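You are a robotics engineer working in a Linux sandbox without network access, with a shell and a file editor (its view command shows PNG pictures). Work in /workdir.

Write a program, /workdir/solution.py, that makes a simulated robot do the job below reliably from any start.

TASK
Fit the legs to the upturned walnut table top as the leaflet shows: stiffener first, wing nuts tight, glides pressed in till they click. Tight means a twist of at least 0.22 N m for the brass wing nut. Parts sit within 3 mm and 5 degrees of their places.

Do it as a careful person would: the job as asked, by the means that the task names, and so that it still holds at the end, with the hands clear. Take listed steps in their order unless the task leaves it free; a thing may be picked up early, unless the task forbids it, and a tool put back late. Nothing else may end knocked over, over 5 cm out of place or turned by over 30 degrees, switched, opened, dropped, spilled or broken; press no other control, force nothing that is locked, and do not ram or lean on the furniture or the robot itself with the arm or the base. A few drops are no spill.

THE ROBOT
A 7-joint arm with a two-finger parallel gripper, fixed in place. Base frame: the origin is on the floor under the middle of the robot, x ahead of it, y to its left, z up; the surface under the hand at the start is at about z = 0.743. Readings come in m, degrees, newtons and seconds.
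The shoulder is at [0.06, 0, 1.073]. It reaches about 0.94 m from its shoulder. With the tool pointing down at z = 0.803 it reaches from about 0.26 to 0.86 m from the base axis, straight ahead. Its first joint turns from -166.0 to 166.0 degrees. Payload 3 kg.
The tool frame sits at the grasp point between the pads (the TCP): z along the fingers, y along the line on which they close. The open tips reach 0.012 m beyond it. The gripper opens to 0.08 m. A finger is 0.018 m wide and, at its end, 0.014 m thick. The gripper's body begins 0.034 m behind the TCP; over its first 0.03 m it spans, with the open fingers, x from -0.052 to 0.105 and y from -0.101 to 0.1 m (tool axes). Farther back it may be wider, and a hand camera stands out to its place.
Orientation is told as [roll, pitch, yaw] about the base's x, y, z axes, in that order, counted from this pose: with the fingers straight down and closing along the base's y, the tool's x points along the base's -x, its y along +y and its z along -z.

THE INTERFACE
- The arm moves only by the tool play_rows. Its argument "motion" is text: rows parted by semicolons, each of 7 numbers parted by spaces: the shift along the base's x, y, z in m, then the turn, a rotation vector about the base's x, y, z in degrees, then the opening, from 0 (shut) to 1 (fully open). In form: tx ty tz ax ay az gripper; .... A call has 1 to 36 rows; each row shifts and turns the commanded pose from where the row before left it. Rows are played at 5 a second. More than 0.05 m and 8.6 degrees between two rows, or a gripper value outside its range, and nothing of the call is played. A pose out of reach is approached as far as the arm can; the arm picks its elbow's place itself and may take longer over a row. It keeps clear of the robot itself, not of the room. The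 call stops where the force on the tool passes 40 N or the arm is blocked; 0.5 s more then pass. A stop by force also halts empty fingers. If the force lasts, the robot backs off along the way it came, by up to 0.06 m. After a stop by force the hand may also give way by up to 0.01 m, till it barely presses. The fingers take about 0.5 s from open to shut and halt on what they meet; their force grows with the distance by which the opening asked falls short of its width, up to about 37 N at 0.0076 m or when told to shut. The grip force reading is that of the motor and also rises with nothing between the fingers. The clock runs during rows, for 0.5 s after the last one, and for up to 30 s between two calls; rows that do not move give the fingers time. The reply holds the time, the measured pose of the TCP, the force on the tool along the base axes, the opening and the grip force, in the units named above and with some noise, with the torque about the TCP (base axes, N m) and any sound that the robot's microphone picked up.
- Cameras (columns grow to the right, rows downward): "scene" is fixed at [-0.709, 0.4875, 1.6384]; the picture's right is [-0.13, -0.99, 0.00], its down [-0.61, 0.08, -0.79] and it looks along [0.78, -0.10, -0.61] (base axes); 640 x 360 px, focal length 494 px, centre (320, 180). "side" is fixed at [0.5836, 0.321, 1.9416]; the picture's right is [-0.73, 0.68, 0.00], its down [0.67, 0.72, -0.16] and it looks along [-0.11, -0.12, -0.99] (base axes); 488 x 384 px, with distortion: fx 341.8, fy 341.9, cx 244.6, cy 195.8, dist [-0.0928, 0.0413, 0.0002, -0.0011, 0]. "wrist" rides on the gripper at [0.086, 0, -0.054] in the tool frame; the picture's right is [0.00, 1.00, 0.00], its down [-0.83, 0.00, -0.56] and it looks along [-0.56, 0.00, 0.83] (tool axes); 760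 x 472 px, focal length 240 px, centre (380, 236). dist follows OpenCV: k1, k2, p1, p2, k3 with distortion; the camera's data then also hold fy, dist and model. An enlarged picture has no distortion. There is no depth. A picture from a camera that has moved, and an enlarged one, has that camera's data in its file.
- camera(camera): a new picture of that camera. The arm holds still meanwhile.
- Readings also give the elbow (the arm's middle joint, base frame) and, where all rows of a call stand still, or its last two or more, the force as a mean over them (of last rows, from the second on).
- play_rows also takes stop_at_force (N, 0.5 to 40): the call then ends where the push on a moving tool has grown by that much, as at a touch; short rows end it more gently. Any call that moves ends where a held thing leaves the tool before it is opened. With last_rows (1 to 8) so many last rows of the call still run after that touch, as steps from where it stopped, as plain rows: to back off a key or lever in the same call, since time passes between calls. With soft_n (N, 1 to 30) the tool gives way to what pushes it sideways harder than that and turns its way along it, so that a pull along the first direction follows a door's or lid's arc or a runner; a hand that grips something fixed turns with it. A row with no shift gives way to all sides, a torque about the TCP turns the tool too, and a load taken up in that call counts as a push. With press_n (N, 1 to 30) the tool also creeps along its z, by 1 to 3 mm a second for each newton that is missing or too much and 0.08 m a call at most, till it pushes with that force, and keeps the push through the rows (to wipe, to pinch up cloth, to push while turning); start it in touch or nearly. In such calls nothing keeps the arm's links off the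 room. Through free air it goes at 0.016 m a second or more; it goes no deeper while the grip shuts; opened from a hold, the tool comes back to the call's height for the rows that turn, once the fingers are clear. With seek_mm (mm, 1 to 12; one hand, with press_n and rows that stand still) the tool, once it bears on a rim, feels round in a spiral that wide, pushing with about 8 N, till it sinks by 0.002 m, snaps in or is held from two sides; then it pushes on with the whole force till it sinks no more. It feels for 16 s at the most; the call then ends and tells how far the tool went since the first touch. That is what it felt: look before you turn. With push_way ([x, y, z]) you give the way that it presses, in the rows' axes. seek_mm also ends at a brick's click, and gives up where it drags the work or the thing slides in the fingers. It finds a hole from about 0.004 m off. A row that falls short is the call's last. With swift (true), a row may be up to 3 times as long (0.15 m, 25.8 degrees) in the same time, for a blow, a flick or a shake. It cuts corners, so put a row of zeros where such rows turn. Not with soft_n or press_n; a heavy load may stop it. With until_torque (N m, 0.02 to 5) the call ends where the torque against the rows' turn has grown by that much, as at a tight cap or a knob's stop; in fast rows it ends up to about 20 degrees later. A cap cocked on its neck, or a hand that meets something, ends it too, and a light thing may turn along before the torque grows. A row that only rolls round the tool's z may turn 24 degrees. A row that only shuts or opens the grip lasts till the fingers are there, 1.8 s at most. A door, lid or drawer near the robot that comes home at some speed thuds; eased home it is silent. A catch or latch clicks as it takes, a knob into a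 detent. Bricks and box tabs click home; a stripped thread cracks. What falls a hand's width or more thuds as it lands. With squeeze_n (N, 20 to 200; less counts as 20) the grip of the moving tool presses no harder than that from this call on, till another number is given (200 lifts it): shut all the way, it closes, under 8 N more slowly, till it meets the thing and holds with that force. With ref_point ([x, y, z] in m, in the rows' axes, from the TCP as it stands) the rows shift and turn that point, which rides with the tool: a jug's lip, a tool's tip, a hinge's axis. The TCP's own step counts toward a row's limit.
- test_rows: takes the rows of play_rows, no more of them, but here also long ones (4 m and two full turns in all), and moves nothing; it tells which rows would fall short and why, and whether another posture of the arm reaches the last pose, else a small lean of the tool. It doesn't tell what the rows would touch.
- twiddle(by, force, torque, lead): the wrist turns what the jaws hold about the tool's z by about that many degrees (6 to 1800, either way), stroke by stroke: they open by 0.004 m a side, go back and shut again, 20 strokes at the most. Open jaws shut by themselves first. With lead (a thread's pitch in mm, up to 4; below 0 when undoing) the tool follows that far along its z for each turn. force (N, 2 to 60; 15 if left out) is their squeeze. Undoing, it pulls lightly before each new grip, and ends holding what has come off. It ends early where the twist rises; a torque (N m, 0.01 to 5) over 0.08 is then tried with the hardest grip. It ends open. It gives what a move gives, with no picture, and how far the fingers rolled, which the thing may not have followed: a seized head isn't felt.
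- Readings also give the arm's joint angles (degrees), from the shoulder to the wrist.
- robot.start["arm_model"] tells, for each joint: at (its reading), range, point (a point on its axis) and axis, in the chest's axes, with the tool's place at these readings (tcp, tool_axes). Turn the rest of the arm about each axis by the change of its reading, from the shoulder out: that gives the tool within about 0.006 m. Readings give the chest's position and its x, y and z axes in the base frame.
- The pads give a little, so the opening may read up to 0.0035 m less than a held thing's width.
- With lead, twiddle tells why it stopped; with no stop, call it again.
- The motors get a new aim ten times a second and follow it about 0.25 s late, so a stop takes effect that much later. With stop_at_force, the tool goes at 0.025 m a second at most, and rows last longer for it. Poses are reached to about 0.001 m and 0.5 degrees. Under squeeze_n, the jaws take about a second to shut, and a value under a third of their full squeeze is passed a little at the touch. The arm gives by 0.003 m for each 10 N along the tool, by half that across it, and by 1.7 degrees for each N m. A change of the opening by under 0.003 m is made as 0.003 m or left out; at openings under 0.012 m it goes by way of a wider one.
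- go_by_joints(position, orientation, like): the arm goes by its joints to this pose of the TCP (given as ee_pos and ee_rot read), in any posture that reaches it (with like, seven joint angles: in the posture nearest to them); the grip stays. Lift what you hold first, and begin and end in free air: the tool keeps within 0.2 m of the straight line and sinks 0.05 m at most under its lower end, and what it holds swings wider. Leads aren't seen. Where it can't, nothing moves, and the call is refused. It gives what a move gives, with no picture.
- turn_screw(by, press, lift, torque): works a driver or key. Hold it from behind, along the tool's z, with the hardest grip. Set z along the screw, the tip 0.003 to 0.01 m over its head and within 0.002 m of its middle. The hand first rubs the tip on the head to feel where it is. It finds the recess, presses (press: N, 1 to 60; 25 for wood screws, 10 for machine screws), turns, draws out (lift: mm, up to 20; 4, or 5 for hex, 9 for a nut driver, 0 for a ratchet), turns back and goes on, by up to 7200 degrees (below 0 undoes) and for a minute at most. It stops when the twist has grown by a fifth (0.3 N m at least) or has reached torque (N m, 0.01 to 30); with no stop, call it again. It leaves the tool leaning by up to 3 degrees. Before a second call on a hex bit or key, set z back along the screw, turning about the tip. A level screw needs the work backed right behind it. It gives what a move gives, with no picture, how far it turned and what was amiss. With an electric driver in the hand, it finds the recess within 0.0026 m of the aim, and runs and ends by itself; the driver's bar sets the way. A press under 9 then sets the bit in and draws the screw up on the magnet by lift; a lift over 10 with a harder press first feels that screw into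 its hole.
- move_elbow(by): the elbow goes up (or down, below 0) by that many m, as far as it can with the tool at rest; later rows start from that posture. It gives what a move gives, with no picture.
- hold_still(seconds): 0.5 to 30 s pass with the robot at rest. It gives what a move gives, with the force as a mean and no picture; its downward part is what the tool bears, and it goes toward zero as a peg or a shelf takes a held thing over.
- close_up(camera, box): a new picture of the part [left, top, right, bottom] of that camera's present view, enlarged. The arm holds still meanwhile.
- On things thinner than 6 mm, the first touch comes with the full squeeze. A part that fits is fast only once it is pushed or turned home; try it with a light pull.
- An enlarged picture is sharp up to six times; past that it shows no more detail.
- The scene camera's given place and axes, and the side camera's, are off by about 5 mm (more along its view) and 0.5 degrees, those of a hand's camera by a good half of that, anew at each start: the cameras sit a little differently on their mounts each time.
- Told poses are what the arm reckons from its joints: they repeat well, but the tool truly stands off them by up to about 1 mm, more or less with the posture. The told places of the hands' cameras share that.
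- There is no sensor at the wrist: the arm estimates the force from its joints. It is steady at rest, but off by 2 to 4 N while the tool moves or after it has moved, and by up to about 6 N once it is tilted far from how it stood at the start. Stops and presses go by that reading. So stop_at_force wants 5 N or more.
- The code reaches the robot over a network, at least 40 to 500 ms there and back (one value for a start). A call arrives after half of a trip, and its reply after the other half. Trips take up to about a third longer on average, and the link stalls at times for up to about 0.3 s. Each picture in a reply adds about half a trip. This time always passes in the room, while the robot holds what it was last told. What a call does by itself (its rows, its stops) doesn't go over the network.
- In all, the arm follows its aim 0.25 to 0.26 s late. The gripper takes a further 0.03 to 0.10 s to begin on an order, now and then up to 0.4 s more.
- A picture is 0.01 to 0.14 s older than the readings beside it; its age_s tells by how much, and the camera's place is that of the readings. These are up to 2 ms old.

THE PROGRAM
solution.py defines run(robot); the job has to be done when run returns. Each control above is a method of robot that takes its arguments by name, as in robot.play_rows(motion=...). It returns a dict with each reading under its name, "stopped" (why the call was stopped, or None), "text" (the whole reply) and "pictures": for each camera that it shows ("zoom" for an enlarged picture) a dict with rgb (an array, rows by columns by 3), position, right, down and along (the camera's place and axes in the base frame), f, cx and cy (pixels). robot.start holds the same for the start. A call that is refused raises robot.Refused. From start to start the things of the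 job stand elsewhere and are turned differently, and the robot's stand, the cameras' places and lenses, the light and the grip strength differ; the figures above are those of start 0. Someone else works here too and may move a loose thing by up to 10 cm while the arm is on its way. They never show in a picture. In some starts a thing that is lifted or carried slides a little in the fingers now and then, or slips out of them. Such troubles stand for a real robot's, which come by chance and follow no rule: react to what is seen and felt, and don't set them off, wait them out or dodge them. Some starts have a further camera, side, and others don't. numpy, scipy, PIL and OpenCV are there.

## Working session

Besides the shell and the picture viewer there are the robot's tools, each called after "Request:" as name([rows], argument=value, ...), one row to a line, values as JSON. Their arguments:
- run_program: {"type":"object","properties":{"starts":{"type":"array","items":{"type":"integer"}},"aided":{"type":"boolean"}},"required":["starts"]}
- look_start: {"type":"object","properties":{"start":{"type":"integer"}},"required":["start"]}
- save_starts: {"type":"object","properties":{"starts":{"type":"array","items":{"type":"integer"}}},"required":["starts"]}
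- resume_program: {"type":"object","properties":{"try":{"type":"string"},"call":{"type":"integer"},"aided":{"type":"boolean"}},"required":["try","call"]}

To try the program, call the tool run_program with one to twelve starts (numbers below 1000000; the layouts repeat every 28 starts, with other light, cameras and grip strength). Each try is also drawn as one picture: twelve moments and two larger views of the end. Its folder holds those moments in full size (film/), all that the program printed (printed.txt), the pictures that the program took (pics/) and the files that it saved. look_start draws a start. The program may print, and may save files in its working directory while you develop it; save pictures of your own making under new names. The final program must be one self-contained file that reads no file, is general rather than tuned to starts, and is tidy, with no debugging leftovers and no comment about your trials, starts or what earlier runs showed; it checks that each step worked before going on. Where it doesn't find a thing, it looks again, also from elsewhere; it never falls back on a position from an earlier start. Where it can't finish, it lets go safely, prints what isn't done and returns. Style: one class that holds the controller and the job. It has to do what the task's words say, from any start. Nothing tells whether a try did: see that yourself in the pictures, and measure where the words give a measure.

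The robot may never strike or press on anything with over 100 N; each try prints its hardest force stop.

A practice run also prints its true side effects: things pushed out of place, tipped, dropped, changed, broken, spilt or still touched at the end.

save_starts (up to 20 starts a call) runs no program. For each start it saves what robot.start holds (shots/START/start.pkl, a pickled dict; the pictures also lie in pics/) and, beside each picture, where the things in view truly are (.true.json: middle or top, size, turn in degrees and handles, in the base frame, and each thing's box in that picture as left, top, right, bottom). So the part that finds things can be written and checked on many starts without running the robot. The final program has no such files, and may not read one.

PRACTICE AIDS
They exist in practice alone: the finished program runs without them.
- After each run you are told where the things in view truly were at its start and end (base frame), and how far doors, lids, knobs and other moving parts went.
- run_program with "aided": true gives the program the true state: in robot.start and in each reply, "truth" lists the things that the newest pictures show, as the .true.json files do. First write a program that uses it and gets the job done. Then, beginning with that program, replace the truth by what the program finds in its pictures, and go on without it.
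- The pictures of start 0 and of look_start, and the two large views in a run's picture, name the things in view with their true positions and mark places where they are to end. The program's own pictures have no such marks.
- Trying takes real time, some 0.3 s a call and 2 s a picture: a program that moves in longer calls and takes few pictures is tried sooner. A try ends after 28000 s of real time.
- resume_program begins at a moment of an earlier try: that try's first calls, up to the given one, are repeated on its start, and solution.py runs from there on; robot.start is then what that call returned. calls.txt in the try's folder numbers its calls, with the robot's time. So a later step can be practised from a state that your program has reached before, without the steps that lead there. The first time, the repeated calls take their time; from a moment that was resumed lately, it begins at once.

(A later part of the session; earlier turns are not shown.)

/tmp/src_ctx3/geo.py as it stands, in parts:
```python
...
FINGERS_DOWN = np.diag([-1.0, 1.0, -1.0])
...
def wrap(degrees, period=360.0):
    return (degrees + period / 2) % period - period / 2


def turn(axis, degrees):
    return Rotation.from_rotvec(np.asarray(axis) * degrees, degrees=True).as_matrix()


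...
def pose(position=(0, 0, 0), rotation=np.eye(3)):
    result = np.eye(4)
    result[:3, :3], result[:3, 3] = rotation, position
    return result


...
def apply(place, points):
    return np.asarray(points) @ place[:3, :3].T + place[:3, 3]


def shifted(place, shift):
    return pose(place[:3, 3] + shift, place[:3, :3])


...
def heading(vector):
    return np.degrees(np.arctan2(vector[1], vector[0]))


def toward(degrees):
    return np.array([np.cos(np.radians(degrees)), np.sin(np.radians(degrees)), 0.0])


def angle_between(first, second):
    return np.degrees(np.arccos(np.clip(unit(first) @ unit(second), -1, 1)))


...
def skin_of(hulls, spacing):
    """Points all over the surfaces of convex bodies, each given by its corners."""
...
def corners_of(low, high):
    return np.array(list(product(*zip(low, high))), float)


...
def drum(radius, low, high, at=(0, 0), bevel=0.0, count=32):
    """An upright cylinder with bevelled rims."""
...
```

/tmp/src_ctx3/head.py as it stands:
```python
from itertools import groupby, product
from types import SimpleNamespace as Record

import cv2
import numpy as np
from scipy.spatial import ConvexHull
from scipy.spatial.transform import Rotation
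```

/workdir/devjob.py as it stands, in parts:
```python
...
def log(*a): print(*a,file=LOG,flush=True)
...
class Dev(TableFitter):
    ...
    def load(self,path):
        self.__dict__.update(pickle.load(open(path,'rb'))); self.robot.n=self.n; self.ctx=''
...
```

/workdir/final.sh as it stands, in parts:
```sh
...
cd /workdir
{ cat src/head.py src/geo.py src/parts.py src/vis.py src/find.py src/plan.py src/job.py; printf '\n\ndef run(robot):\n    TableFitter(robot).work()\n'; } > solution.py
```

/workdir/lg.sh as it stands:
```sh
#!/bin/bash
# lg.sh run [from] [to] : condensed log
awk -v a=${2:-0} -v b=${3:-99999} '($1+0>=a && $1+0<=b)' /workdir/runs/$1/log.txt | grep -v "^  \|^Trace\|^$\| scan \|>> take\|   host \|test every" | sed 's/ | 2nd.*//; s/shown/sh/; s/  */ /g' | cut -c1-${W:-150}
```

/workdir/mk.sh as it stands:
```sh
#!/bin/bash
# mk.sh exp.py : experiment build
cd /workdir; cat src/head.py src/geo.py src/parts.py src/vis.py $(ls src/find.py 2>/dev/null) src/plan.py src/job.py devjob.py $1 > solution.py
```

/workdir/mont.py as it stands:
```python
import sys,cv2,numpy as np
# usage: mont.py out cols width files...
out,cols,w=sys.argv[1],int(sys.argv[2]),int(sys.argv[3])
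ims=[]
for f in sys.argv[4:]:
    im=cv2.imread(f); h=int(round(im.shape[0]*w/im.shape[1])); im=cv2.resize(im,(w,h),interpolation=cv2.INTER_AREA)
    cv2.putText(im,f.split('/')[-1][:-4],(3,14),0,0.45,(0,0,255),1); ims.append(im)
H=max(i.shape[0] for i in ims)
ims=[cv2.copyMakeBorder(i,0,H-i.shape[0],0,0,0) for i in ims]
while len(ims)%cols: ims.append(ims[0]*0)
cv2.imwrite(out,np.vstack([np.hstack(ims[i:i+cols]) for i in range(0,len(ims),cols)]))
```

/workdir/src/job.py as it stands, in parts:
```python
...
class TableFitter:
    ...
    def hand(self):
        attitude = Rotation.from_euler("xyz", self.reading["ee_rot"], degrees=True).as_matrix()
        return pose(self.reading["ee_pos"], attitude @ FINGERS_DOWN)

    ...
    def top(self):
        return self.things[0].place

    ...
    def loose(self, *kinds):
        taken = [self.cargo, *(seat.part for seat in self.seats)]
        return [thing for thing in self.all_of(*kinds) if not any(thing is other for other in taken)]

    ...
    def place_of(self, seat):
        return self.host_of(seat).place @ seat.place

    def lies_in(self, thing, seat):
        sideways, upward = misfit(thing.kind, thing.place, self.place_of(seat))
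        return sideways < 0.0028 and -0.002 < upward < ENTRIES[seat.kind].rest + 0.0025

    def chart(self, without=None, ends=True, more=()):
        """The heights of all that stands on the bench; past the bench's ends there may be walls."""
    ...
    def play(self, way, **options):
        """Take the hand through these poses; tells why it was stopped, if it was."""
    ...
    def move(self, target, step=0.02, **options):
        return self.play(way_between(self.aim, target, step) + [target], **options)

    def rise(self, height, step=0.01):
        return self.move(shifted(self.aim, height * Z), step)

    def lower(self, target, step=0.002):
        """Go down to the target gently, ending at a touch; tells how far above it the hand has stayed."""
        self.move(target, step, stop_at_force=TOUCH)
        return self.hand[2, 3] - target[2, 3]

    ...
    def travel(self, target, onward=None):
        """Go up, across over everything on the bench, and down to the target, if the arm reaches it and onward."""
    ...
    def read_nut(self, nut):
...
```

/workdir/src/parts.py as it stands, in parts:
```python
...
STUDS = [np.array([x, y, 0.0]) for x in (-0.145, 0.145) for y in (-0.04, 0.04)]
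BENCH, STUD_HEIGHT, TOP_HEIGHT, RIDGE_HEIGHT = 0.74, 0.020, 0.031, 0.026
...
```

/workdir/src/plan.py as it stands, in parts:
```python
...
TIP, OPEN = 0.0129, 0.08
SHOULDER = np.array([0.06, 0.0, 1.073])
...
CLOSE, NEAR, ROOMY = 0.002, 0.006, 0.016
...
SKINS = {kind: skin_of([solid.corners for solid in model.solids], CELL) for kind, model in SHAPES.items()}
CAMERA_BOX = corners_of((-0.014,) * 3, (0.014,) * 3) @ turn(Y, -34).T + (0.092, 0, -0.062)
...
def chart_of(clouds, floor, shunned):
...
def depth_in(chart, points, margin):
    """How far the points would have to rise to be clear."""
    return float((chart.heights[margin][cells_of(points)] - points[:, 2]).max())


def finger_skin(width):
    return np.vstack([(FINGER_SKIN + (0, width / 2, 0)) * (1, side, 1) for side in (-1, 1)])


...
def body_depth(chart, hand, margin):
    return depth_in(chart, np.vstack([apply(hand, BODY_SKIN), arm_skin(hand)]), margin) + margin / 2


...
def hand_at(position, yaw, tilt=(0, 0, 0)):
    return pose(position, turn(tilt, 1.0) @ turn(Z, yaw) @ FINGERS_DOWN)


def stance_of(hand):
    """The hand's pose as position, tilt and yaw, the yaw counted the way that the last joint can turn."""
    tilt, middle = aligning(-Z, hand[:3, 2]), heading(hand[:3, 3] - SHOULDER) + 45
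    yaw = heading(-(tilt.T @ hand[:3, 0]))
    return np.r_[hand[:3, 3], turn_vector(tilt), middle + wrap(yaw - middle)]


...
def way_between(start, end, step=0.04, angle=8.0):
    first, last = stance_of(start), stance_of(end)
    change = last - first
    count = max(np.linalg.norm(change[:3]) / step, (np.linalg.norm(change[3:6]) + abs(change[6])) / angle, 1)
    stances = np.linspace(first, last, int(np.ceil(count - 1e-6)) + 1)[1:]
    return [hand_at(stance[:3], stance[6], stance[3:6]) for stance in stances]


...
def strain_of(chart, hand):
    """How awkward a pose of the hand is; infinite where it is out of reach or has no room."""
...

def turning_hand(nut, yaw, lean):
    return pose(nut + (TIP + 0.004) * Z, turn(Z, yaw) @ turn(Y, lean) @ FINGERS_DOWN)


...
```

```bash
cd /workdir; W=110 ./lg.sh 026_start3 560 760 | sed 's/stopped in row.*//' ; ls runs/026_start3/dbg | grep -i "nut" | tr '\n' ' '; W=130 ./lg.sh 026_start3 225 246
```

```text
564 nut [-146.8 38.1 11.1] yaw -76 tilt 0.4 sup 0.61 T [-0.14 -0.23] w 0.0371
567 STOP pos [326.7 434.5 798.3] F [-0.4 -1.7 -1.6] Tz -0.01 w 0.0139 
569 nut [-146.8 37. 11. ] yaw 56 tilt 0.4 sup 0.61 T [-0.2 -0.01] w 0.0139
572 STOP pos [326.2 434.2 798. ] F [-0.8 0.5 -0.3] Tz 0.1 w 0.0371 
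574 nut [-148.3 36.5 10.7] yaw 108 tilt 0.3 sup 0.51 T [-0.19 0.1 ] w 0.0371
579 nut [-148.3 36.1 10.4] yaw -161 tilt 0.1 sup 0.51 T [0.06 0.03] w 0.0143
584 nut [-148.9 35.5 10. ] yaw -128 tilt 0.4 sup 0.51 T [-0.01 -0.04] w 0.0139
589 SETBACK in tighten the wing nut can't be made out
589 >> recover t=865
592 >> survey t=867
592 >> tighten nut t=867
596 STOP pos [324.5 433.8 796.9] F [-3.4 2.4 0.5] Tz -0.12 w 0.0139 
598 nut [-148.1 34.2 9.2] yaw -129 tilt 0.4 sup 0.56 T [ 0.04 -0.15 -0.25 -0.12] w 0.0139
603 nut [-149.7 33.8 9. ] yaw -77 tilt 0.1 sup 0.46 T [-0.03 0.08] w 0.0371
608 SETBACK in tighten the wing nut can't be made out
608 >> recover t=906
611 >> survey t=908
611 >> tighten nut t=908
615 STOP pos [320.1 432.7 796.6] F [-1.6 0.9 -0.7] Tz -0.16 w 0.0139 
617 nut [-149.6 31.8 8.6] yaw 88 tilt 0.2 sup 0.46 T [-0.22 -0.12 -0.15 -0.16] w 0.0139
620 STOP pos [320.9 432.4 796.2] F [-0.9 0.5 0.1] Tz -0.19 w 0.0146 
622 nut [-148.7 32.4 8.5] yaw 88 tilt 0.2 sup 0.53 T [-0.28 -0.19] w 0.0146
625 STOP pos [321. 432.4 796.1] F [-3.2 -0.1 -0.9] Tz -0.14 w 0.0143 
627 nut [-148.5 32.6 8.6] yaw 88 tilt 0.2 sup 0.55 T [-0.03 -0.14] w 0.0143
630 STOP pos [320.7 432.6 795.8] F [-1.2 1.5 0.9] Tz -0.13 w 0.0146 
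632 nut [-148.7 31.6 8.6] yaw 88 tilt 0.1 sup 0.51 T [-0.1 -0.13] w 0.0146
635 STOP pos [318.8 432.5 795.9] F [-2.8 0.8 1. ] Tz -0.17 w 0.0139 
637 nut [-150.1 32.2 8.3] yaw -99 tilt 0.1 sup 0.53 T [-0.06 -0.17] w 0.0139
640 STOP pos [319.7 433.4 795.7] F [-0.9 1.1 0.1] Tz -0.01 w 0.0139 
642 nut [-150.2 32.5 8.1] yaw 76 tilt 0.2 sup 0.57 T [-0.04 -0.01] w 0.0139
645 STOP pos [319.6 433.4 795.7] F [-2.8 1.6 0.6] Tz -0.1 w 0.0139 
647 nut [-149.9 31. 7.8] yaw 94 tilt 0.2 sup 0.53 T [-0.3 -0.1] w 0.0139
650 STOP pos [318.6 432. 795. ] F [ 0.3 -0.6 -0.6] Tz -0.16 w 0.0146 
652 nut [-150.2 30.8 7.7] yaw 94 tilt 0.2 sup 0.58 T [-0.18 -0.16] w 0.0146
655 STOP pos [318.3 432.6 795. ] F [-1.8 0.2 0.4] Tz -0.13 w 0.0139 
657 nut [-150.7 31.1 7.6] yaw -97 tilt 0.3 sup 0.60 T [-0.05 -0.13] w 0.0139
660 STOP pos [318.2 432.6 795.2] F [-2.6 -2.6 3. ] Tz -0.08 w 0.0139 
662 nut [-150.3 31.8 7.2] yaw -99 tilt 0.2 sup 0.68 T [-0.1 -0.08] w 0.0139
665 STOP pos [319.2 432.8 794.4] F [-3.1 -0.8 -0.5] Tz 0.05 w 0.0139 
667 nut [-149.7 32.5 7. ] yaw 76 tilt 0.2 sup 0.73 T [0.15 0.05] w 0.0139
670 STOP pos [320.3 433.2 794.2] F [-1.5 -1. 1.4] Tz -0.1 w 0.0139 
672 nut [-150.1 32.4 6.8] yaw 76 tilt 0.1 sup 0.74 T [-0.03 -0.1 ] w 0.0139
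675 STOP pos [319.9 432.9 794.4] F [-3.2 -1.4 0.6] Tz -0.03 w 0.0139 
677 nut [-149.5 32.8 6.8] yaw 74 tilt 0.3 sup 0.71 T [ 0.12 -0.03] w 0.0139
680 STOP pos [319.6 432.9 794. ] F [-2.4 -2.7 -0.1] Tz 0.0 w 0.0139 
682 nut [-149.6 32.7 6.7] yaw 73 tilt 0.3 sup 0.69 T [-0.06 0. ] w 0.0139
685 STOP pos [319.8 432.9 794.3] F [-2.2 -1.6 1. ] Tz -0.01 w 0.0139 
687 nut [-149.6 32.8 6.8] yaw 73 tilt 0.3 sup 0.73 T [-0.12 -0.01] w 0.0139
690 STOP pos [319.7 432.9 794.2] F [-4.5 -1.6 -0.4] Tz 0.13 w 0.0139 
692 nut [-149.6 32.7 6.8] yaw 72 tilt 0.2 sup 0.70 T [-0.02 0.13] w 0.0139
695 STOP pos [319.7 432.8 794.4] F [-1.7 -0.1 0.1] Tz -0.04 w 0.0139 
697 nut [-149.5 32.5 6.8] yaw 71 tilt 0.2 sup 0.74 T [ 0.09 -0.04] w 0.0139
700 STOP pos [320. 432.7 794.2] F [-1.2 -0.3 0. ] Tz 0.29 w 0.0139 
704 nut [-149.5 32.3 6.8] yaw 70 tilt 0.2 sup 0.73 T [-0.1 0.29 0.48 0.53] w 0.0146
705 MOVE nut [392.4 76.2 -31.3] yaw 155 tilt 0.3 seat lean 0 cost 1.0 w 0.016 [0. 0. 0.01] 0.3s
711 refind nut OK [389.9 76.4 -30.4] yaw 154 tilt 0.1 sup 0.92 sh 1.00 ovl 0.95
721 shut pos [732.5 82.7 754.5] F [-0.23 -1.3 1.98] Tz -0.03 w 0.0146 
722 >> insert nut t=1052
725 check_cargo nut OK slip [ 0.4 -0.05 -0.77 0.02 -0.22 -0.48] sup 0.92 sh 0.57 ovl 0.96
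728 STOP pos [477.1 174.2 803.9] F [-1.9 -0.9 1.2] Tz 0.04 w 0.0146 
728 lower off [-0.19 0.13 5.92 -0.01 -0.21 -0.2 ] F [-1.9 -0.9 1.2]
729 check_cargo nut NO slip [ 0.33 0.04 -0.27 0.13 0.37 0.09] sup 0.89 sh 0.17 ovl 0.91
729 misfit 0.3 up 13.8
733 check_cargo nut OK slip [ 0.06 0.03 -0.07 -0.08 -0.04 -0.17] sup 0.90 sh 0.53 ovl 0.96
735 STOP pos [477.4 173.5 804.1] F [-1.9 -1.9 0.9] Tz 0.01 w 0.0146 
735 lower off [ 0.09 -0.63 6.19 0.04 -0.15 -0.03] F [-1.9 -1.9 0.9]
736 check_cargo nut NO slip [ 0.25 0.05 -0.2 0.15 0.3 0.13] sup 0.89 sh 0.17 ovl 0.92
736 misfit 0.6 up 14.0
740 check_cargo nut OK slip [-0.01 0.08 -0. -0.21 -0.07 -0.12] sup 0.91 sh 0.54 ovl 0.96
744 STOP pos [478.7 174.4 804.2] F [-0.7 -1.8 0.1] Tz 0.06 w 0.0146 
744 lower off [0.36 0.26 6.29 0.14 0.05 0.09] F [-0.7 -1.8 0.1]
745 check_cargo nut NO slip [ 0.28 -0.02 -0.22 0.26 0.34 0.12] sup 0.90 sh 0.18 ovl 0.91
745 misfit 1.4 up 14.1
749 check_cargo nut OK slip [-0. 0.03 -0.01 -0.1 0.01 -0.22] sup 0.90 sh 0.53 ovl 0.96
752 STOP pos [477.1 174.8 804.1] F [-1.8 -1.8 1.4] Tz -0.1 w 0.0146 
752 lower off [ 0.26 -0.2 6.21 0.15 0.16 -0.19] F [-1.8 -1.8 1.4]
753 check_cargo nut NO slip [ 0.25 -0.06 -0.19 0.43 0.3 0.09] sup 0.90 sh 0.18 ovl 0.92
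753 misfit 0.8 up 14.1
757 check_cargo nut OK slip [ 0.11 -0.04 -0.05 0.15 0.13 -0.16] sup 0.89 sh 0.54 ovl 0.97
760 STOP pos [476.9 173.4 803.9] F [-1.1 -1.8 1. ] Tz -0.16 w 0.0146 
760 lower off [ 0.04 0.06 6.06 -0.16 -0.24 -0.13] F [-1.1 -1.8 1. ]
0034_scan_nut_ok.jpg 0035_scan_nut_ok.jpg 0036_scan_nut_ok.jpg 0037_scan_nut_no.jpg 0038_scan_nut_no.jpg 0051_scan_nut_ok.jpg 0301_refind_nut_ok.jpg 0312_check_cargo_nut_ok.jpg 0316_check_cargo_nut_no.jpg 0320_refind_nut_ok.jpg 0367_readnut.jpg 0407_readnut.jpg 0412_readnut.jpg 0422_readnut.jpg 0484_refind_nut_ok.jpg 0495_check_cargo_nut_ok.jpg 0499_check_cargo_nut_no.jpg 0503_refind_nut_ok.jpg 0549_readnut.jpg 0574_readnut.jpg 0579_readnut.jpg 0584_readnut.jpg 0589_readnut.jpg 0598_readnut.jpg 0603_readnut.jpg 0608_readnut.jpg 0617_readnut.jpg 0622_readnut.jpg 0627_readnut.jpg 0632_readnut.jpg 0637_readnut.jpg 0642_readnut.jpg 0647_readnut.jpg 0652_readnut.jpg 0711_refind_nut_ok.jpg 0725_check_cargo_nut_ok.jpg 0729_check_cargo_nut_no.jpg 0733_check_cargo_nut_ok.jpg 0736_check_cargo_nut_no.jpg 0740_check_cargo_nut_ok.jpg 0745_check_cargo_nut_no.jpg 0749_check_cargo_nut_ok.jpg 0753_check_cargo_nut_no.jpg 0757_check_cargo_nut_ok.jpg 0761_check_cargo_nut_no.jpg 0765_check_cargo_nut_ok.jpg 0772_refind_nut_ok.jpg 0782_refind_nut_ok.jpg 0794_check_cargo_nut_ok.jpg 0797_check_cargo_nut_no.jpg 0801_check_cargo_nut_ok.jpg 0804_check_cargo_nut_no.jpg 0808_check_cargo_nut_ok.jpg 0813_check_cargo_nut_no.jpg 0817_check_cargo_nut_ok.jpg 0821_check_cargo_nut_no.jpg 0825_check_cargo_nut_ok.jpg 0830_check_cargo_nut_no.jpg 0834_check_cargo_nut_ok.jpg 0841_refind_nut_ok.jpg 0850_refind_nut_ok.jpg 0861_check_cargo_nut_ok.jpg 0864_check_cargo_nut_no.jpg 0868_check_cargo_nut_ok.jpg 0871_check_cargo_nut_no.jpg 0875_check_cargo_nut_ok.jpg 0879_check_cargo_nut_no.jpg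 0883_check_cargo_nut_ok.jpg 0886_check_cargo_nut_no.jpg 0890_check_cargo_nut_ok.jpg 0894_check_cargo_nut_no.jpg 230 shut pos [ 88.9 478.1 774.1] F [-0.62 0.4 1.82] Tz 0.18 w 0.0224 
231 >> insert washer t=236
234 check_cargo washer NO slip [-0.03 0.04 -0.47 1.51 0.58 0.37] sup 0.96 sh 0.23 ovl 0.47
234 SETBACK in line_up the held part can't be made out
234 >> recover t=242
234 >> set_down t=242
237 check_cargo washer OK slip [ 0.11 -0.01 -0.57 2.27 0.85 0.53] sup 0.99 sh 0.80 ovl 0.47
244 refind washer OK [ -0. -104.7 0.5] yaw 45 tilt 0.6 sup 0.97 sh 1.00 ovl 0.85
```

```bash
cd /workdir; python mont.py /tmp/a.png 3 520 runs/026_start3/dbg/{0234*,0316*,0320*,0412*,0579*,0622*,0725_check*,0729*}.jpg runs/026_start6/dbg/0075_check*.jpg
```

```text
(no output)
```

View /tmp/a.png

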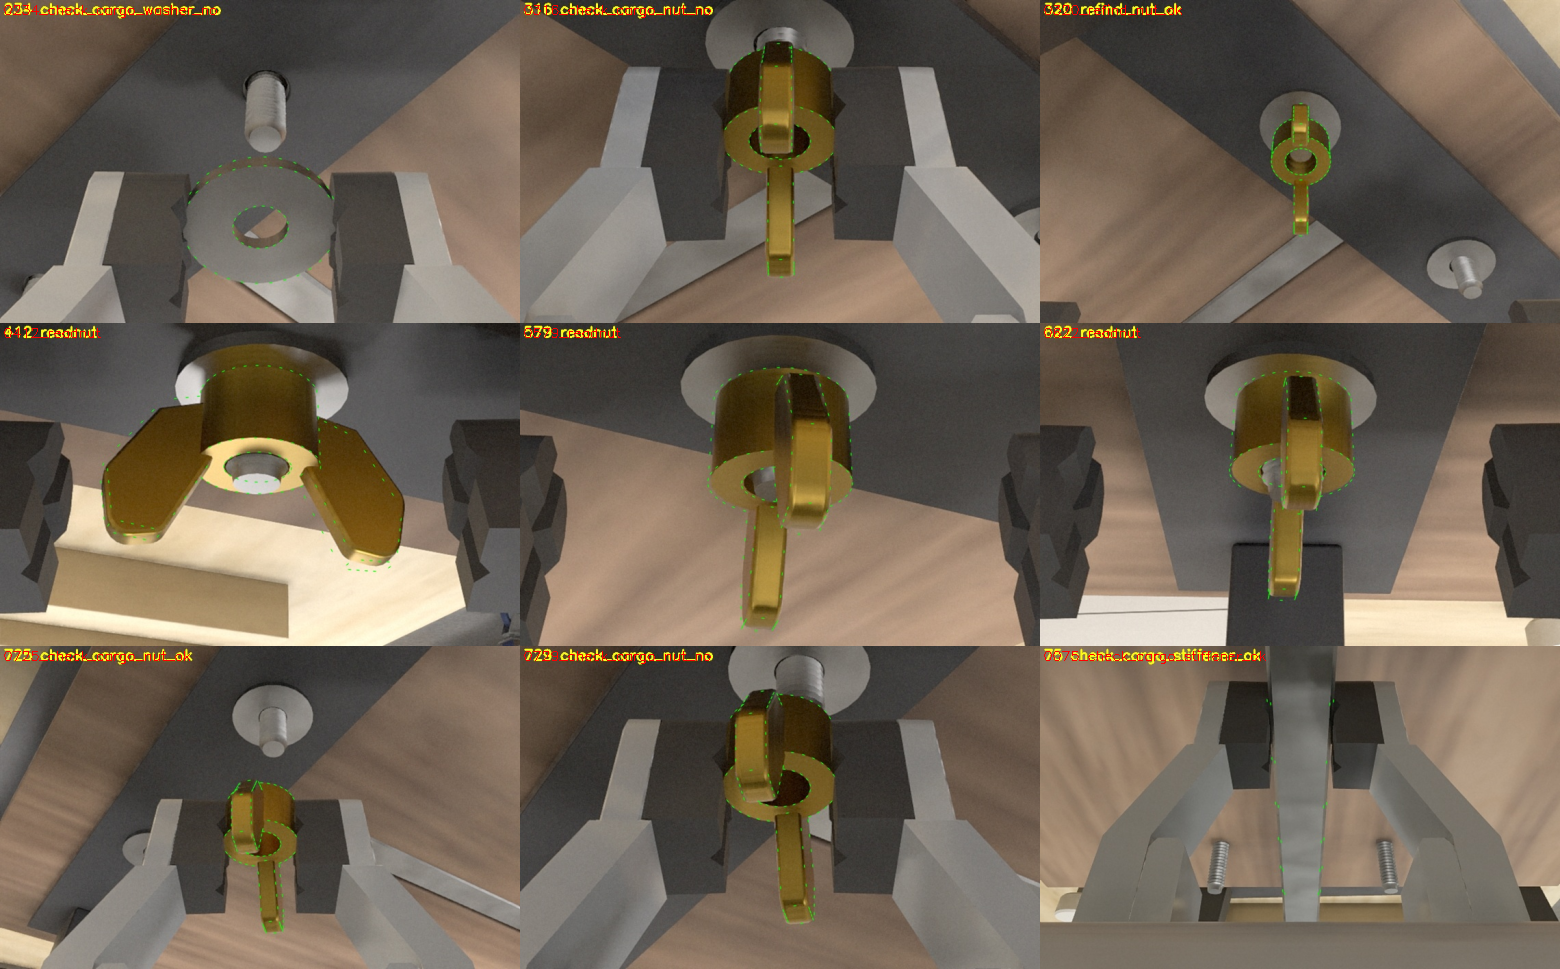

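```bash
cd /workdir; grep "  host " runs/026_start3/log.txt | cut -c1-90 | tail -22 | head -10; W=150 ./lg.sh 026_start6 215 | head -30; python - <<'E'
exec(open('dev.py').read())
import pickle
with open('runs/026_start6/views.pkl','rb') as f:
    while True:
        try: d=pickle.load(f)
        except EOFError: break
        if d['n']>205: print(d['n'],stance_of(d['hand']))
d=pickle.load(open('shots/0/start.pkl','rb')); print(d.keys()); print(d['arm_model']); print(d['text'][:900] if 'text' in d else '')
E
```

```text
157   host top [-0.58  0.49 -0.03  0.    0.   -0.01] sup 0.99
185   host top [ 0.03  0.03  0.06  0.    0.   -0.01] sup 0.93
209   host top [ 0.02  0.08  0.02  0.    0.   -0.  ] sup 0.85
264   host top [-0.01 -0.09  0.    0.    0.   -0.02] sup 1.00
288   host top [ 0.06  0.36  0.   -0.   -0.   -0.02] sup 0.83
312   host top [ 0.41  0.1   0.08 -0.    0.   -0.01] sup 0.88
495   host top [ 0.96  0.24  0.09  0.   -0.   -0.04] sup 0.73
725   host top [-1.8  -1.42  0.02 -0.   -0.    0.  ] sup 0.34
733   host top [-2.37 -2.24 -0.03  0.    0.    0.  ] sup 0.42
740   host top [-2.5  -1.62 -0.02  0.    0.    0.  ] sup 0.42
219 refind stiffener OK [ 0.8 -104.7 0. ] yaw -0 tilt 0.0 sup 0.86 sh 1.00 ovl 0.70
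222 >> survey t=203
222 MOVE stiffener [ 0.8 -104.7 0. ] yaw -0 tilt 0.0 seat lean 0 cost 1.1 w 0.014 [0. 0. 0.01] 0.5s
228 refind stiffener OK [ 0.6 -105. 0.2] yaw -0 tilt 0.0 sup 0.87 sh 1.00 ovl 0.70
235 shut pos [364.3 335.3 788.7] F [0.19 0.16 1.71] Tz 0.06 w 0.0138 
236 >> insert stiffener t=214
240 check_cargo stiffener OK slip [ 0.11 0.09 -0.02 -0.1 0.33 -0.2 ] sup 0.79 sh 0.28 ovl 0.83
245 check_cargo stiffener NO slip [-0.07 0.47 -0.18 -0.6 -0.22 0.23] sup 0.92 sh 0.24 ovl 0.97
245 misfit 0.8 up 10.3
251 refind stiffener OK [ -0.6 0.1 -13.9] yaw -0 tilt 0.0 sup 0.92 sh 1.00 ovl 0.70
251 misfit 0.6 up 0.1
251 MOVE frame [-279.1 -44. -31.1] yaw 3 tilt 0.0 seat lean 10 cost 2.8 w 0.022 [ 0. -0.12 0.1 ] 2.8s
252 test would fall short: row 4, 5, 6, 7, 8 (row 4: joint 1 at its end (1 is at the shoulder); short by 0.006 m and 2.0 degrees; another posture of t
252 SETBACK in take the arm doesn't reach there
206 [  0.439   0.41    0.808   0.      0.      0.    135.   ]
209 [  0.365   0.335   0.822   1.842   1.125   0.    134.791]
210 [  0.365   0.335   0.822   1.842   1.125   0.    134.791]
219 [ 0.365  0.335  0.91   0.071 -0.071  0.    44.9  ]
222 [ 0.365  0.335  0.93   0.071 -0.071  0.    44.9  ]
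225 [ 0.364  0.335  0.91   0.071 -0.071  0.    44.9  ]
228 [ 0.365  0.335  0.91   0.071 -0.071  0.    44.9  ]
239 [  0.438   0.41    0.808   0.071   0.071   0.    134.9  ]
240 [  0.438   0.41    0.808   0.071   0.071   0.    134.9  ]
244 [  0.438   0.411   0.785   0.496   0.353   0.    134.899]
245 [  0.438   0.411   0.785   0.496   0.353   0.    134.899]
251 [ 0.437  0.411  0.91  -0.212 -0.071  0.    45.1  ]
dict_keys(['stopped', 'text', 'clock', 'ee_pos', 'ee_rot', 'force', 'torque', 'gripper_width', 'finger_force', 'joint angles', 'elbow', 'chest position', 'chest axes', 'pictures', 'arm_model'])
{'at': [31.46, -18.06, 1.66, 141.68, 0.63, 56.42, 32.77], 'range': [[-164.0, 164.0], [-99.0, 99.0], [-164.0, 164.0], [6.0, 174.0], [-164.0, 164.0], [-33.0, 179.0], [-209.0, 119.0]], 'point': [[0.06, 0.0, 0.0], [0.06, 0.0, 0.0], [-0.0236, -0.0511, 0.3004], [0.0421, -0.0082, 0.326], [0.3491, 0.19, 0.182], [0.3491, 0.19, 0.182], [0.4231, 0.2375, 0.075]], 'axis': [[0.0, 0.0, 1.0], [-0.5219, 0.853, 0.0], [-0.2644, -0.1618, 0.9507], [-0.5452, 0.8383, -0.009], [0.7007, 0.4498, -0.5538], [-0.5401, 0.8416, 0.0002], [-0.0008, -0.0003, -1.0]], 'slides': [False, False, False, False, False, False, False], 'tcp': [0.423, 0.2375, -0.025], 'tool_axes': [[-1.0, 0.0015, 0.0008], [0.0015, 1.0, -0.0003], [-0.0008, -0.0003, -1.0]]}
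clock: 0.0
ee_pos: [0.4232, 0.2374, 1.0481]
ee_rot: [0.0, 0.0, -0.1]
force: [0.0, 0.0, 0.0]
torque: [0.0, 0.0, 0.0]
gripper_width: 0.0799
finger_force: 0.0
joint angles: [31.5, -18.1, 1.7, 141.7, 0.6, 56.4, 32.8]
elbow: [0.042, -0.0082, 1.399]
chest position: [-0.0, 0.0001, 1.0731]
chest axes: [[1.0, -0.0002, 0.0], [0.0002, 1.0, 0.0], [0.0, 0.0, 1.0]]
```

View /workdir/runs/026_start6/film.png

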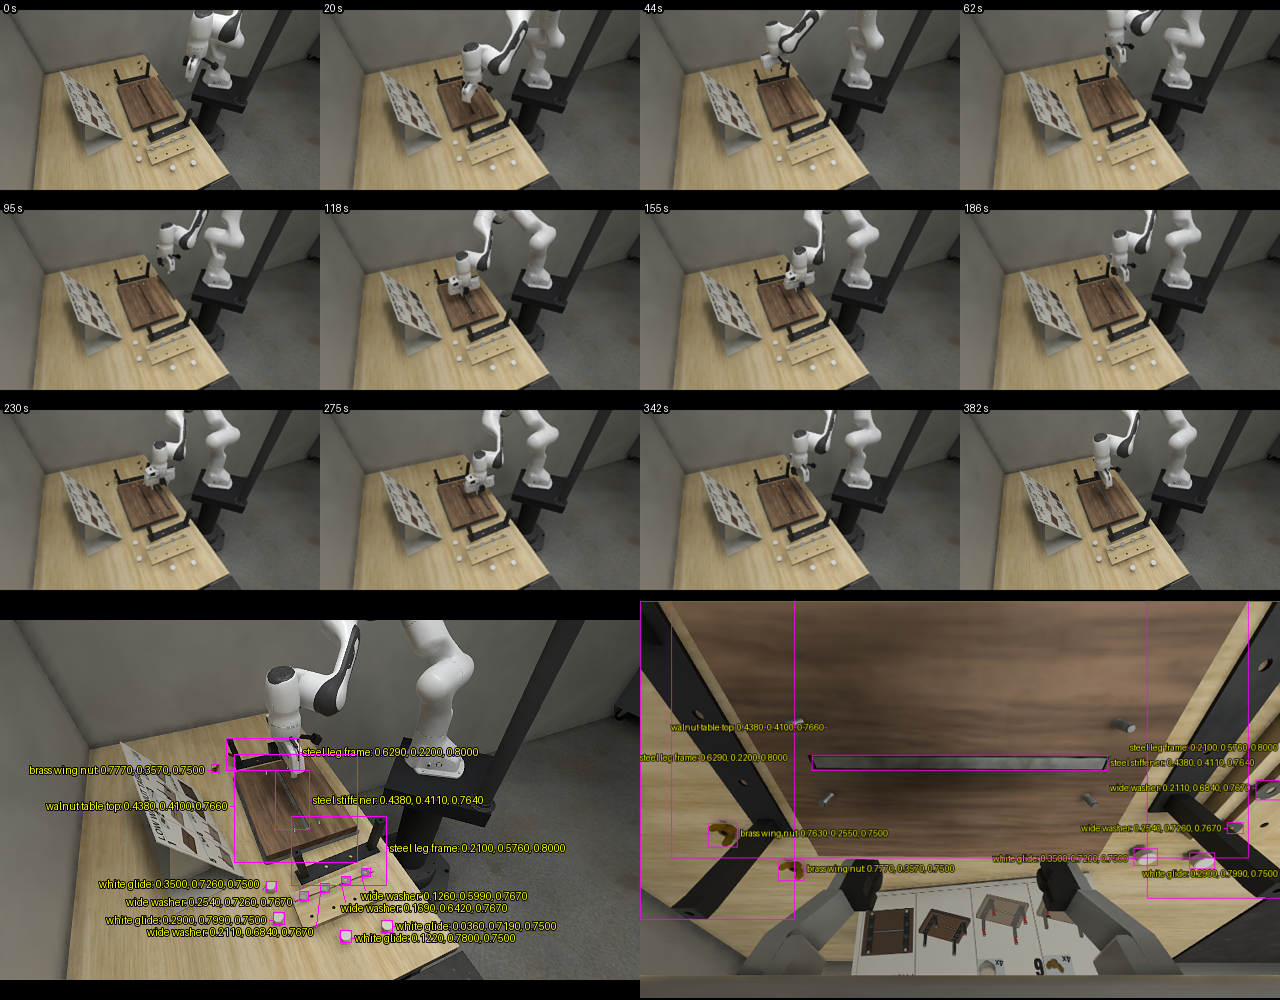

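```bash
cd /workdir; cat > /tmp/e2.py <<'E'
def run(robot):
    c=Dev(robot)
    def J(t): print(t,np.array(c.reading['joint angles']),np.array(c.reading['elbow']),np.array(c.reading['ee_pos']),c.reading['ee_rot'],c.reading['clock'],c.reading['stopped'])
    J('start')
    c.reading=robot.move_elbow(by=0.3); J('elbow up'); print(c.reading['text'][:300])
    c.aim=c.hand; c.rise(0.15,0.03); J('risen')
    q=list(c.reading['joint angles']); like=[heading(c.hand[:3,3]-SHOULDER),0,0,q[3],0,q[5],q[6]]
    c.reading=robot.go_by_joints(position=c.reading['ee_pos'],orientation=c.reading['ee_rot'],like=like); J('joints'); print(c.reading['text'][:300])
    c.aim=c.hand
    for k in range(3):
        for r,yaw in ((0.36,45),(0.6,135),(0.45,135),(0.45,45),(0.6,45)):
            c.move(hand_at(SHOULDER*(1,1,0)+r*toward(48)+0.93*Z,yaw),0.035); J('r%.2f y%d'%(r,yaw))
E
./mk.sh /tmp/e2.py
```

```text
(no output)
```

Request:
resume_program(try="026_start6", call=251)

```text
start 6: the program ran to its end; ended at 423 s after 18 calls; force stops 0; side effects: none; picture: runs/027_start6/film.png
truly, at the start (base frame, m): steel stiffener middle [0.364, 0.218, 0.747], turned -45.0 degrees; steel leg frame middle [0.21, 0.576, 0.8], turned -42.0 degrees; steel leg frame middle [0.629, 0.22, 0.8], turned -46.0 degrees; wide washer middle [0.126, 0.599, 0.767], turned -45.0 degrees; wide washer middle [0.169, 0.642, 0.767], turned -45.0 degrees; wide washer middle [0.211, 0.684, 0.767], turned -45.0 degrees; wide washer middle [0.254, 0.726, 0.767], turned -45.0 degrees; brass wing nut middle [0.638, 0.07, 0.75], turned 82.0 degrees; white glide middle [0.122, 0.78, 0.75], turned 24.0 degrees; brass wing nut middle [0.696, 0.0, 0.75], turned -103.0 degrees; white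 glide middle [0.036, 0.719, 0.75], turned 155.0 degrees; brass wing nut middle [0.777, 0.357, 0.75], turned -103.0 degrees; white glide middle [0.35, 0.726, 0.75], turned -137.0 degrees; brass wing nut middle [0.763, 0.255, 0.75], turned -136.0 degrees; white glide middle [0.29, 0.799, 0.75], turned -36.0 degrees; fittings holder middle [0.17, 0.683, 0.753], turned -45.0 degrees
truly, at the end (base frame, m): steel stiffener middle [0.438, 0.411, 0.764], turned -45.0 degrees; steel leg frame middle [0.21, 0.576, 0.8], turned -42.0 degrees; steel leg frame middle [0.629, 0.22, 0.8], turned -46.0 degrees; wide washer middle [0.126, 0.599, 0.767], turned -45.0 degrees; wide washer middle [0.169, 0.642, 0.767], turned -45.0 degrees; wide washer middle [0.211, 0.684, 0.767], turned -45.0 degrees; wide washer middle [0.254, 0.726, 0.767], turned -45.0 degrees; brass wing nut middle [0.638, 0.07, 0.75], turned 82.0 degrees; white glide middle [0.122, 0.78, 0.75], turned 24.0 degrees; brass wing nut middle [0.696, 0.0, 0.75], turned -103.0 degrees; white glide middle [0.036, 0.719, 0.75], turned 155.0 degrees; brass wing nut middle [0.777, 0.357, 0.75], turned -103.0 degrees; white glide middle [0.35, 0.726, 0.75], turned -137.0 degrees; brass wing nut middle [0.763, 0.255, 0.75], turned -136.0 degrees; white glide middle [0.29, 0.799, 0.75], turned -36.0 degrees; walnut table top middle [0.438, 0.41, 0.766], turned -45.0 degrees
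orque: [-0.11, 0.03, -0.01]
gripper_width: 0.0797
finger_force: 0.0
joint angles: [162.5, -36.8, -111.9, 122.1, -44.9, 52.2, 32.2]
elbow: [0.287, 0.0091, 1.3081]
out of reach, approached as far as the ar
risen [147.  -27.8 -90.9 115.6 -30.5  67.2  23.8] [ 0.23 -0.01  1.35] [0.44 0.41 1.06] [-0.2, 0.1, 45.1] 381.3 None
joints [ 46.2   2.2   1.2 117.4  -0.5  60.4   2.6] [0.12 0.07 1.39] [0.44 0.41 1.06] [-0.3, 0.0, 45.1] 385.4 None
clock: 385.4
ee_pos: [0.4374, 0.4099, 1.0608]
ee_rot: [-0.3, 0.0, 45.1]
force: [-0.6, 0.2, 1.1]
torque: [-0.17, -0.02, 0.2]
gripper_width: 0.0797
finger_force: 0.0
joint angles: [46.2, 2.2, 1.2, 117.4, -0.5, 60.4, 2.6]
elbow: [0.124, 0.069, 1.386]
chest position: [0.0001, -0.0001, 1.0731]
chest axes
r0.36 y45 [ 46.1 -18.2   2.1 162.2   1.6  36.1   1.6] [ 0.04 -0.01  1.4 ] [0.3  0.27 0.93] [0.3, 0.0, 45.2] 387.7 None
r0.60 y135 [ 44.7  19.    3.5 115.2  -1.9  46.2 -85.8] [0.18 0.13 1.34] [0.46 0.45 0.93] [0.3, 0.2, 135.1] 391.0 None
r0.45 y135 [ 43.3  -3.2   4.8 145.9   0.1  37.4 -87.1] [0.1  0.05 1.39] [0.36 0.33 0.93] [0.1, 0.2, 135.0] 392.8 None
r0.45 y45 [ 39.3  -3.2   8.7 145.9   0.9  37.3   2.4] [0.1  0.05 1.39] [0.36 0.34 0.93] [0.1, 0.1, 44.9] 396.1 None
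r0.60 y45 [ 44.1  19.    4.  115.2  -1.7  46.    4.1] [0.19 0.13 1.34] [0.46 0.45 0.93] [0.1, 0.2, 45.0] 398.0 None
r0.36 y45 [ 43.4 -18.    5.1 162.    2.9  36.    0.9] [ 0.04 -0.01  1.4 ] [0.3  0.27 0.93] [0.1, 0.1, 45.0] 400.2 None
r0.60 y135 [ 44.4  19.    3.7 115.2  -1.4  46.1 -86.2] [0.18 0.13 1.35] [0.46 0.45 0.93] [0.3, -0.2, 135.1] 403.5 None
r0.45 y135 [ 43.2  -3.2   4.9 146.1   0.1  37.2 -87. ] [0.1  0.05 1.39] [0.36 0.33 0.93] [0.0, 0.2, 135.0] 405.3 None
r0.45 y45 [ 39.2  -3.1   8.9 145.9   0.7  37.4   2.6] [0.1  0.05 1.39] [0.36 0.34 0.93] [0.0, 0.2, 44.9] 408.6 None
r0.60 y45 [ 39.7  19.1   8.7 115.1  -4.   46.2   5.7] [0.19 0.12 1.34] [0.46 0.45 0.93] [-0.1, 0.2, 45.1] 410.4 None
r0.36 y45 [ 42.2 -18.1   6.4 162.1   3.3  36.1   0.6] [ 0.04 -0.01  1.4 ] [0.3  0.27 0.93] [0.0, 0.1, 45.0] 412.7 None
r0.60 y135 [ 40.9  19.1   7.5 115.2  -3.6  46.2 -84.7] [0.19 0.13 1.34] [0.46 0.45 0.93] [0.3, 0.2, 135.1] 416.1 None
r0.45 y135 [ 39.1  -3.2   8.9 146.    0.6  37.2 -87.5] [0.1  0.05 1.39] [0.36 0.33 0.93] [0.0, 0.1, 135.0] 418.0 None
r0.45 y45 [ 35.3  -3.2  12.8 146.    1.1  37.2   2.3] [0.1  0.05 1.39] [0.36 0.33 0.93] [-0.1, 0.1, 44.9] 421.3 None
r0.60 y45 [ 39.5  19.1   8.9 115.3  -4.1  46.    5.8] [0.19 0.12 1.35] [0.46 0.45 0.93] [-0.1, 0.1, 45.0] 423.1 None
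```

```bash
cd /workdir; python - <<'E'
s=open('src/plan.py').read()
s=s.replace('''def turning_hand(''','''def best_orbit(chart, nut):
    """Poses in which the shut fingers circle clockwise round a nut's hub, the hand keeping its attitude; or None."""
    rays = np.array([toward(angle) for angle in range(15, 360, 30)])
    offsets = 0.0115 * rays + np.sign(rays) * (0.009, 0.0145, 0)
    best, least = None, np.inf
    for yaw, lean in product(range(0, 360, 10), (0, -8, 8, -16, 16)):
        rotation = turn(Z, yaw) @ turn(Y, lean) @ FINGERS_DOWN
        middle = nut + 0.018 * Z - rotation @ (0, 0, TIP - 0.007)
        orbit = [pose(middle + turn(Z, yaw) @ offset, rotation) for offset in offsets[::-1]]
        strain = max(strain_of(chart, hand) for hand in orbit[1::3]) + abs(lean) / 4
        if strain < least:
            best, least = orbit, strain
    return best


def turning_hand(''')
open('src/plan.py','w').write(s)
E
cat > /tmp/t2.py <<'E'
exec(open('/workdir/dev.py').read())
L=pickle.load(open('/workdir/layouts.pkl','rb'))
for s in (0,2,3,4,6,8,11):
    th=L[s]; top=th[0].place
    ch=chart_of([apply(t.place,SKINS[t.kind]) for t in th if t.kind in('top','leaflet','holder')]+[apply(top@pose((x,0,0)),SKINS['frame']) for x in(-.145,.145)],top[2,3]-TOP_HEIGHT,[])
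    out=[]; t=time.time()
    for st in STUDS:
        o=best_orbit(ch,apply(top,st+0.006*Z))
        out.append('None' if o is None else 'yaw %.0f lean %.0f str %.1f d %.0f'%(wrap(stance_of(o[0])[6]-heading(top[:3,0])),angle_between(o[0][:3,2],-Z),max(strain_of(ch,h) for h in o),1e3*max(body_depth(ch,h,ROOMY) for h in o)))
    print(s,out,time.time()-t)
E
python /tmp/t2.py
```

```text
0 ['yaw 135 lean 8 str inf d 62', 'yaw -135 lean 8 str inf d 62', 'yaw 135 lean 8 str inf d 62', 'yaw -135 lean 8 str inf d 62'] 1.1013455390930176
2 ['yaw 140 lean 16 str 2.3 d 61', 'yaw 140 lean 16 str inf d 61', 'yaw 140 lean 16 str 2.3 d 61', 'yaw 140 lean 16 str inf d 61'] 1.0938186645507812
3 ['yaw 135 lean 8 str inf d 62', 'yaw -135 lean 8 str inf d 62', 'yaw 135 lean 8 str inf d 62', 'yaw -135 lean 8 str inf d 62'] 1.1145005226135254
4 ['yaw 135 lean 8 str inf d 62', 'yaw -135 lean 8 str inf d 62', 'yaw 135 lean 8 str inf d 62', 'None'] 1.125190258026123
6 ['yaw 135 lean 8 str inf d 62', 'yaw -135 lean 8 str inf d 62', 'yaw 135 lean 8 str inf d 62', 'None'] 1.092578649520874
8 ['yaw 135 lean 8 str inf d 62', 'yaw -135 lean 8 str inf d 62', 'yaw 135 lean 8 str inf d 62', 'yaw -135 lean 8 str inf d 62'] 1.0946967601776123
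11 ['yaw 135 lean 8 str inf d 62', 'yaw -135 lean 8 str inf d 62', 'yaw 135 lean 8 str inf d 62', 'yaw -135 lean 8 str inf d 62'] 1.0829429626464844
```

```bash
cd /workdir; cat > /tmp/t2.py <<'E'
exec(open('/workdir/dev.py').read())
from scipy.spatial import cKDTree
legs=SKINS['frame'][SKINS['frame'][:,2]>0.02]; T=cKDTree(legs)
skin=skin_of([np.vstack([corners_of((-0.022, -0.102, -0.05), (0.022, 0.102, -0.034)),corners_of((-0.032, -0.104, -0.16), (0.032, 0.104, -0.08))]),corners_of((-0.053, -0.017, -0.08), (-0.02, 0.017, -0.035)),np.vstack([CAMERA_BOX, corners_of((0.02, -0.014, -0.125), (0.03, 0.014, -0.095))]),drum(0.046, -0.2, -0.103, count=12).solids[0].corners],0.005)
for r0,zt in ((0.007,0.019),(0.010,0.017)):
  rays = np.array([toward(angle) for angle in range(15, 360, 30)]); offsets = r0 * rays + np.sign(rays) * (0.009, 0.0145, 0)
  print(r0)
  for yaw in range(0,360,10):
    row=[]
    for lean in (-24,-16,-8,0,8,16,24):
        R=turn(Z,yaw)@turn(Y,lean)@FINGERS_DOWN
        mid=np.array([0,0.04,zt+0.005])-R@(0,0,TIP-0.005)
        row.append(min(T.query(apply(pose(mid+turn(Z,yaw)@o,R),skin),distance_upper_bound=0.05)[0].min() for o in offsets)*1e3)
    if max(row)>4: print(yaw,np.round(row))
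E
python /tmp/t2.py
```

```text
0.007
30 [4. 1. 0. 0. 0. 0. 0.]
40 [3. 9. 4. 0. 0. 0. 0.]
50 [13.  6.  1.  1.  0.  0.  0.]
60 [14.  6.  1.  0.  0.  0.  0.]
70 [5. 7. 1. 0. 0. 0. 0.]
80 [0. 2. 5. 1. 0. 0. 0.]
90 [0. 4. 7. 0. 0. 0. 0.]
100 [0. 1. 5. 1. 0. 0. 0.]
110 [5. 7. 1. 0. 0. 0. 0.]
120 [14.  6.  1.  0.  0.  0.  0.]
130 [13.  6.  1.  1.  0.  0.  0.]
140 [ 3. 10.  4.  0.  0.  0.  0.]
150 [4. 1. 0. 0. 0. 0. 0.]
210 [0. 0. 0. 0. 0. 1. 4.]
220 [ 0.  0.  0.  0.  4. 11.  3.]
230 [0. 0. 0. 3. 4. 5. 5.]
310 [0. 0. 0. 3. 4. 5. 5.]
320 [ 0.  0.  0.  0.  4. 11.  4.]
330 [0. 0. 0. 0. 0. 1. 4.]
0.01
40 [1. 6. 1. 0. 0. 0. 0.]
50 [10.  3.  1.  0.  0.  0.  0.]
60 [11.  3.  0.  0.  0.  0.  0.]
70 [2. 4. 0. 0. 0. 0. 0.]
110 [2. 4. 0. 0. 0. 0. 0.]
120 [11.  3.  0.  0.  0.  0.  0.]
130 [10.  3.  1.  0.  0.  0.  0.]
140 [1. 7. 2. 0. 0. 0. 0.]
220 [0. 0. 0. 0. 2. 8. 1.]
320 [0. 0. 0. 0. 1. 8. 0.]
```

```bash
cd /workdir; python - <<'E'
s=open('/tmp/t2.py').read()
s=s.replace("((0.007,0.019),(0.010,0.017))","((0.0105,0.015),)").replace("(0.009, 0.0145, 0)","(0.009, 0.0072, 0)").replace("(0,0,TIP-0.005)","(0,0.0472,TIP-0.005)").replace("(-24,-16,-8,0,8,16,24)","(-16,-8,0,8,16)")
open('/tmp/t3.py','w').write(s)
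E
python /tmp/t3.py
```

```text
0.0105
40 [8. 2. 0. 0. 0.]
50 [7. 8. 1. 0. 0.]
60 [0. 0. 4. 0. 0.]
70 [ 1.  1. 10.  2.  0.]
80 [ 1.  6. 14.  7.  0.]
90 [8. 8. 4. 2. 0.]
100 [9. 1. 1. 0. 0.]
110 [4. 1. 0. 0. 0.]
270 [1. 5. 5. 5. 5.]
280 [ 0.  7. 18. 18. 18.]
290 [ 0.  2. 16. 25. 31.]
300 [ 0.  0.  9. 18. 25.]
310 [ 0.  0.  1. 10. 17.]
320 [0. 0. 0. 1. 8.]
```

```bash
cd /workdir; python - <<'E'
s=open('src/plan.py').read()
old=s[s.index("def best_orbit("):s.index("def turning_hand(")]
s=s.replace(old,'''def best_orbit(chart, nut):
    """Poses in which one finger of the open hand circles clockwise round a nut's hub, each with the bearing
    at which that finger then stands from the nut; the hand keeps its attitude. Empty if there is no room."""
    best, least = [], np.inf
    for yaw, lean, side in product(range(0, 360, 10), (0, -8, 8), (-1, 1)):
        rotation, bearings = turn(Z, yaw) @ turn(Y, lean) @ FINGERS_DOWN, range(345, 0, -30)
        middle = nut + 0.015 * Z - rotation @ (0, side * (OPEN / 2 + 0.0072), TIP - 0.005)
        hands = [pose(middle + turn(Z, yaw) @ (0.011 * ray + np.sign(ray) * (0.009, 0.0072, 0)), rotation)
                 for ray in map(toward, bearings)]
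        strain = max(strain_of(chart, hand) for hand in hands[1::3])
        if strain < least and all(np.isfinite(strain_of(chart, hand))
                                  and depth_in(chart, apply(hand, finger_skin(OPEN)), NEAR) < 0 for hand in hands):
            best, least = [Record(hand=hand, bearing=yaw + bearing) for hand, bearing in zip(hands, bearings)], strain
    return best


''')
open('src/plan.py','w').write(s)
E
cat > /tmp/t2.py <<'E'
exec(open('/workdir/dev.py').read())
L=pickle.load(open('/workdir/layouts.pkl','rb'))
for s in range(14):
    th=L[s]; top=th[0].place
    ch=chart_of([apply(t.place,SKINS[t.kind]) for t in th if t.kind in('top','leaflet','holder')]+[apply(top@pose((x,0,0)),SKINS['frame']) for x in(-.145,.145)],top[2,3]-TOP_HEIGHT,[])
    out=[]; t=time.time()
    for st in STUDS:
        o=[x.hand for x in best_orbit(ch,apply(top,st+0.006*Z))]
        out.append('None' if not o else '%.0f/%.0f %.1f'%(wrap(stance_of(o[0])[6]-heading(top[:3,0])),angle_between(o[0][:3,2],-Z),max(strain_of(ch,h) for h in o)))
    print(s,out,'%.1f'%(time.time()-t))
E
python /tmp/t2.py
cat > /tmp/e3.py <<'E'
def run(robot):
    c=Dev(robot); c.load('/workdir/runs/026_start3/st/c0320.pkl'); c.verbose=True
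    seat=[s for s in c.seats if s.kind=='nut'][0]; nut=[t for t in c.loose('nut') if c.lies_in(t,seat)][0]; home=c.place_of(seat)[:3,3]
    orbit=best_orbit(c.chart(nut),home)
    k=min(range(12),key=lambda i:abs(wrap(orbit[i].bearing-heading(nut.place[:3,1]),180)))
    hands=[o.hand for o in orbit[k:]+orbit[:k]]
    c.opening=OPEN; c.travel(shifted(hands[0],0.025*Z)); c.lower(hands[0],0.004); c.read_nut(nut)
    for lap in range(7):
        step=0.03 if lap<4 else 0.002
        way=[h for a,b in zip(hands,hands[1:]+hands[:1]) for h in way_between(a,b,step)]
        t=c.reading['clock']; s=c.play(way,stop_at_force=8); log('took',c.reading['clock']-t)
        c.read_nut(nut)
        if s: break
    c.rise(0.04)
E
./mk.sh /tmp/e3.py; ls runs/026_start3/st | tr '\n' ' '
```

```text
0 ['None', 'None', 'None', 'None'] 1.6
1 ['None', 'None', 'None', 'None'] 1.6
2 ['None', 'None', 'None', 'None'] 1.6
3 ['None', 'None', 'None', 'None'] 1.5
4 ['115/8 0.4', 'None', 'None', 'None'] 1.5
5 ['None', 'None', 'None', 'None'] 1.5
6 ['None', 'None', 'None', 'None'] 1.6
7 ['None', 'None', 'None', '-105/8 1.5'] 1.5
8 ['None', '-105/8 1.0', 'None', 'None'] 1.4
9 ['None', 'None', 'None', 'None'] 1.5
10 ['None', 'None', 'None', 'None'] 1.6
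11 ['None', 'None', 'None', 'None'] 1.6
12 ['None', 'None', 'None', 'None'] 1.6
13 ['None', 'None', 'None', 'None'] 1.6
c0058.pkl c0086.pkl c0110.pkl c0138.pkl c0168.pkl c0192.pkl c0217.pkl c0247.pkl c0271.pkl c0295.pkl c0320.pkl c0478.pkl c0503.pkl c0592.pkl c0611.pkl c0705.pkl c0776.pkl c0844.pkl 
```

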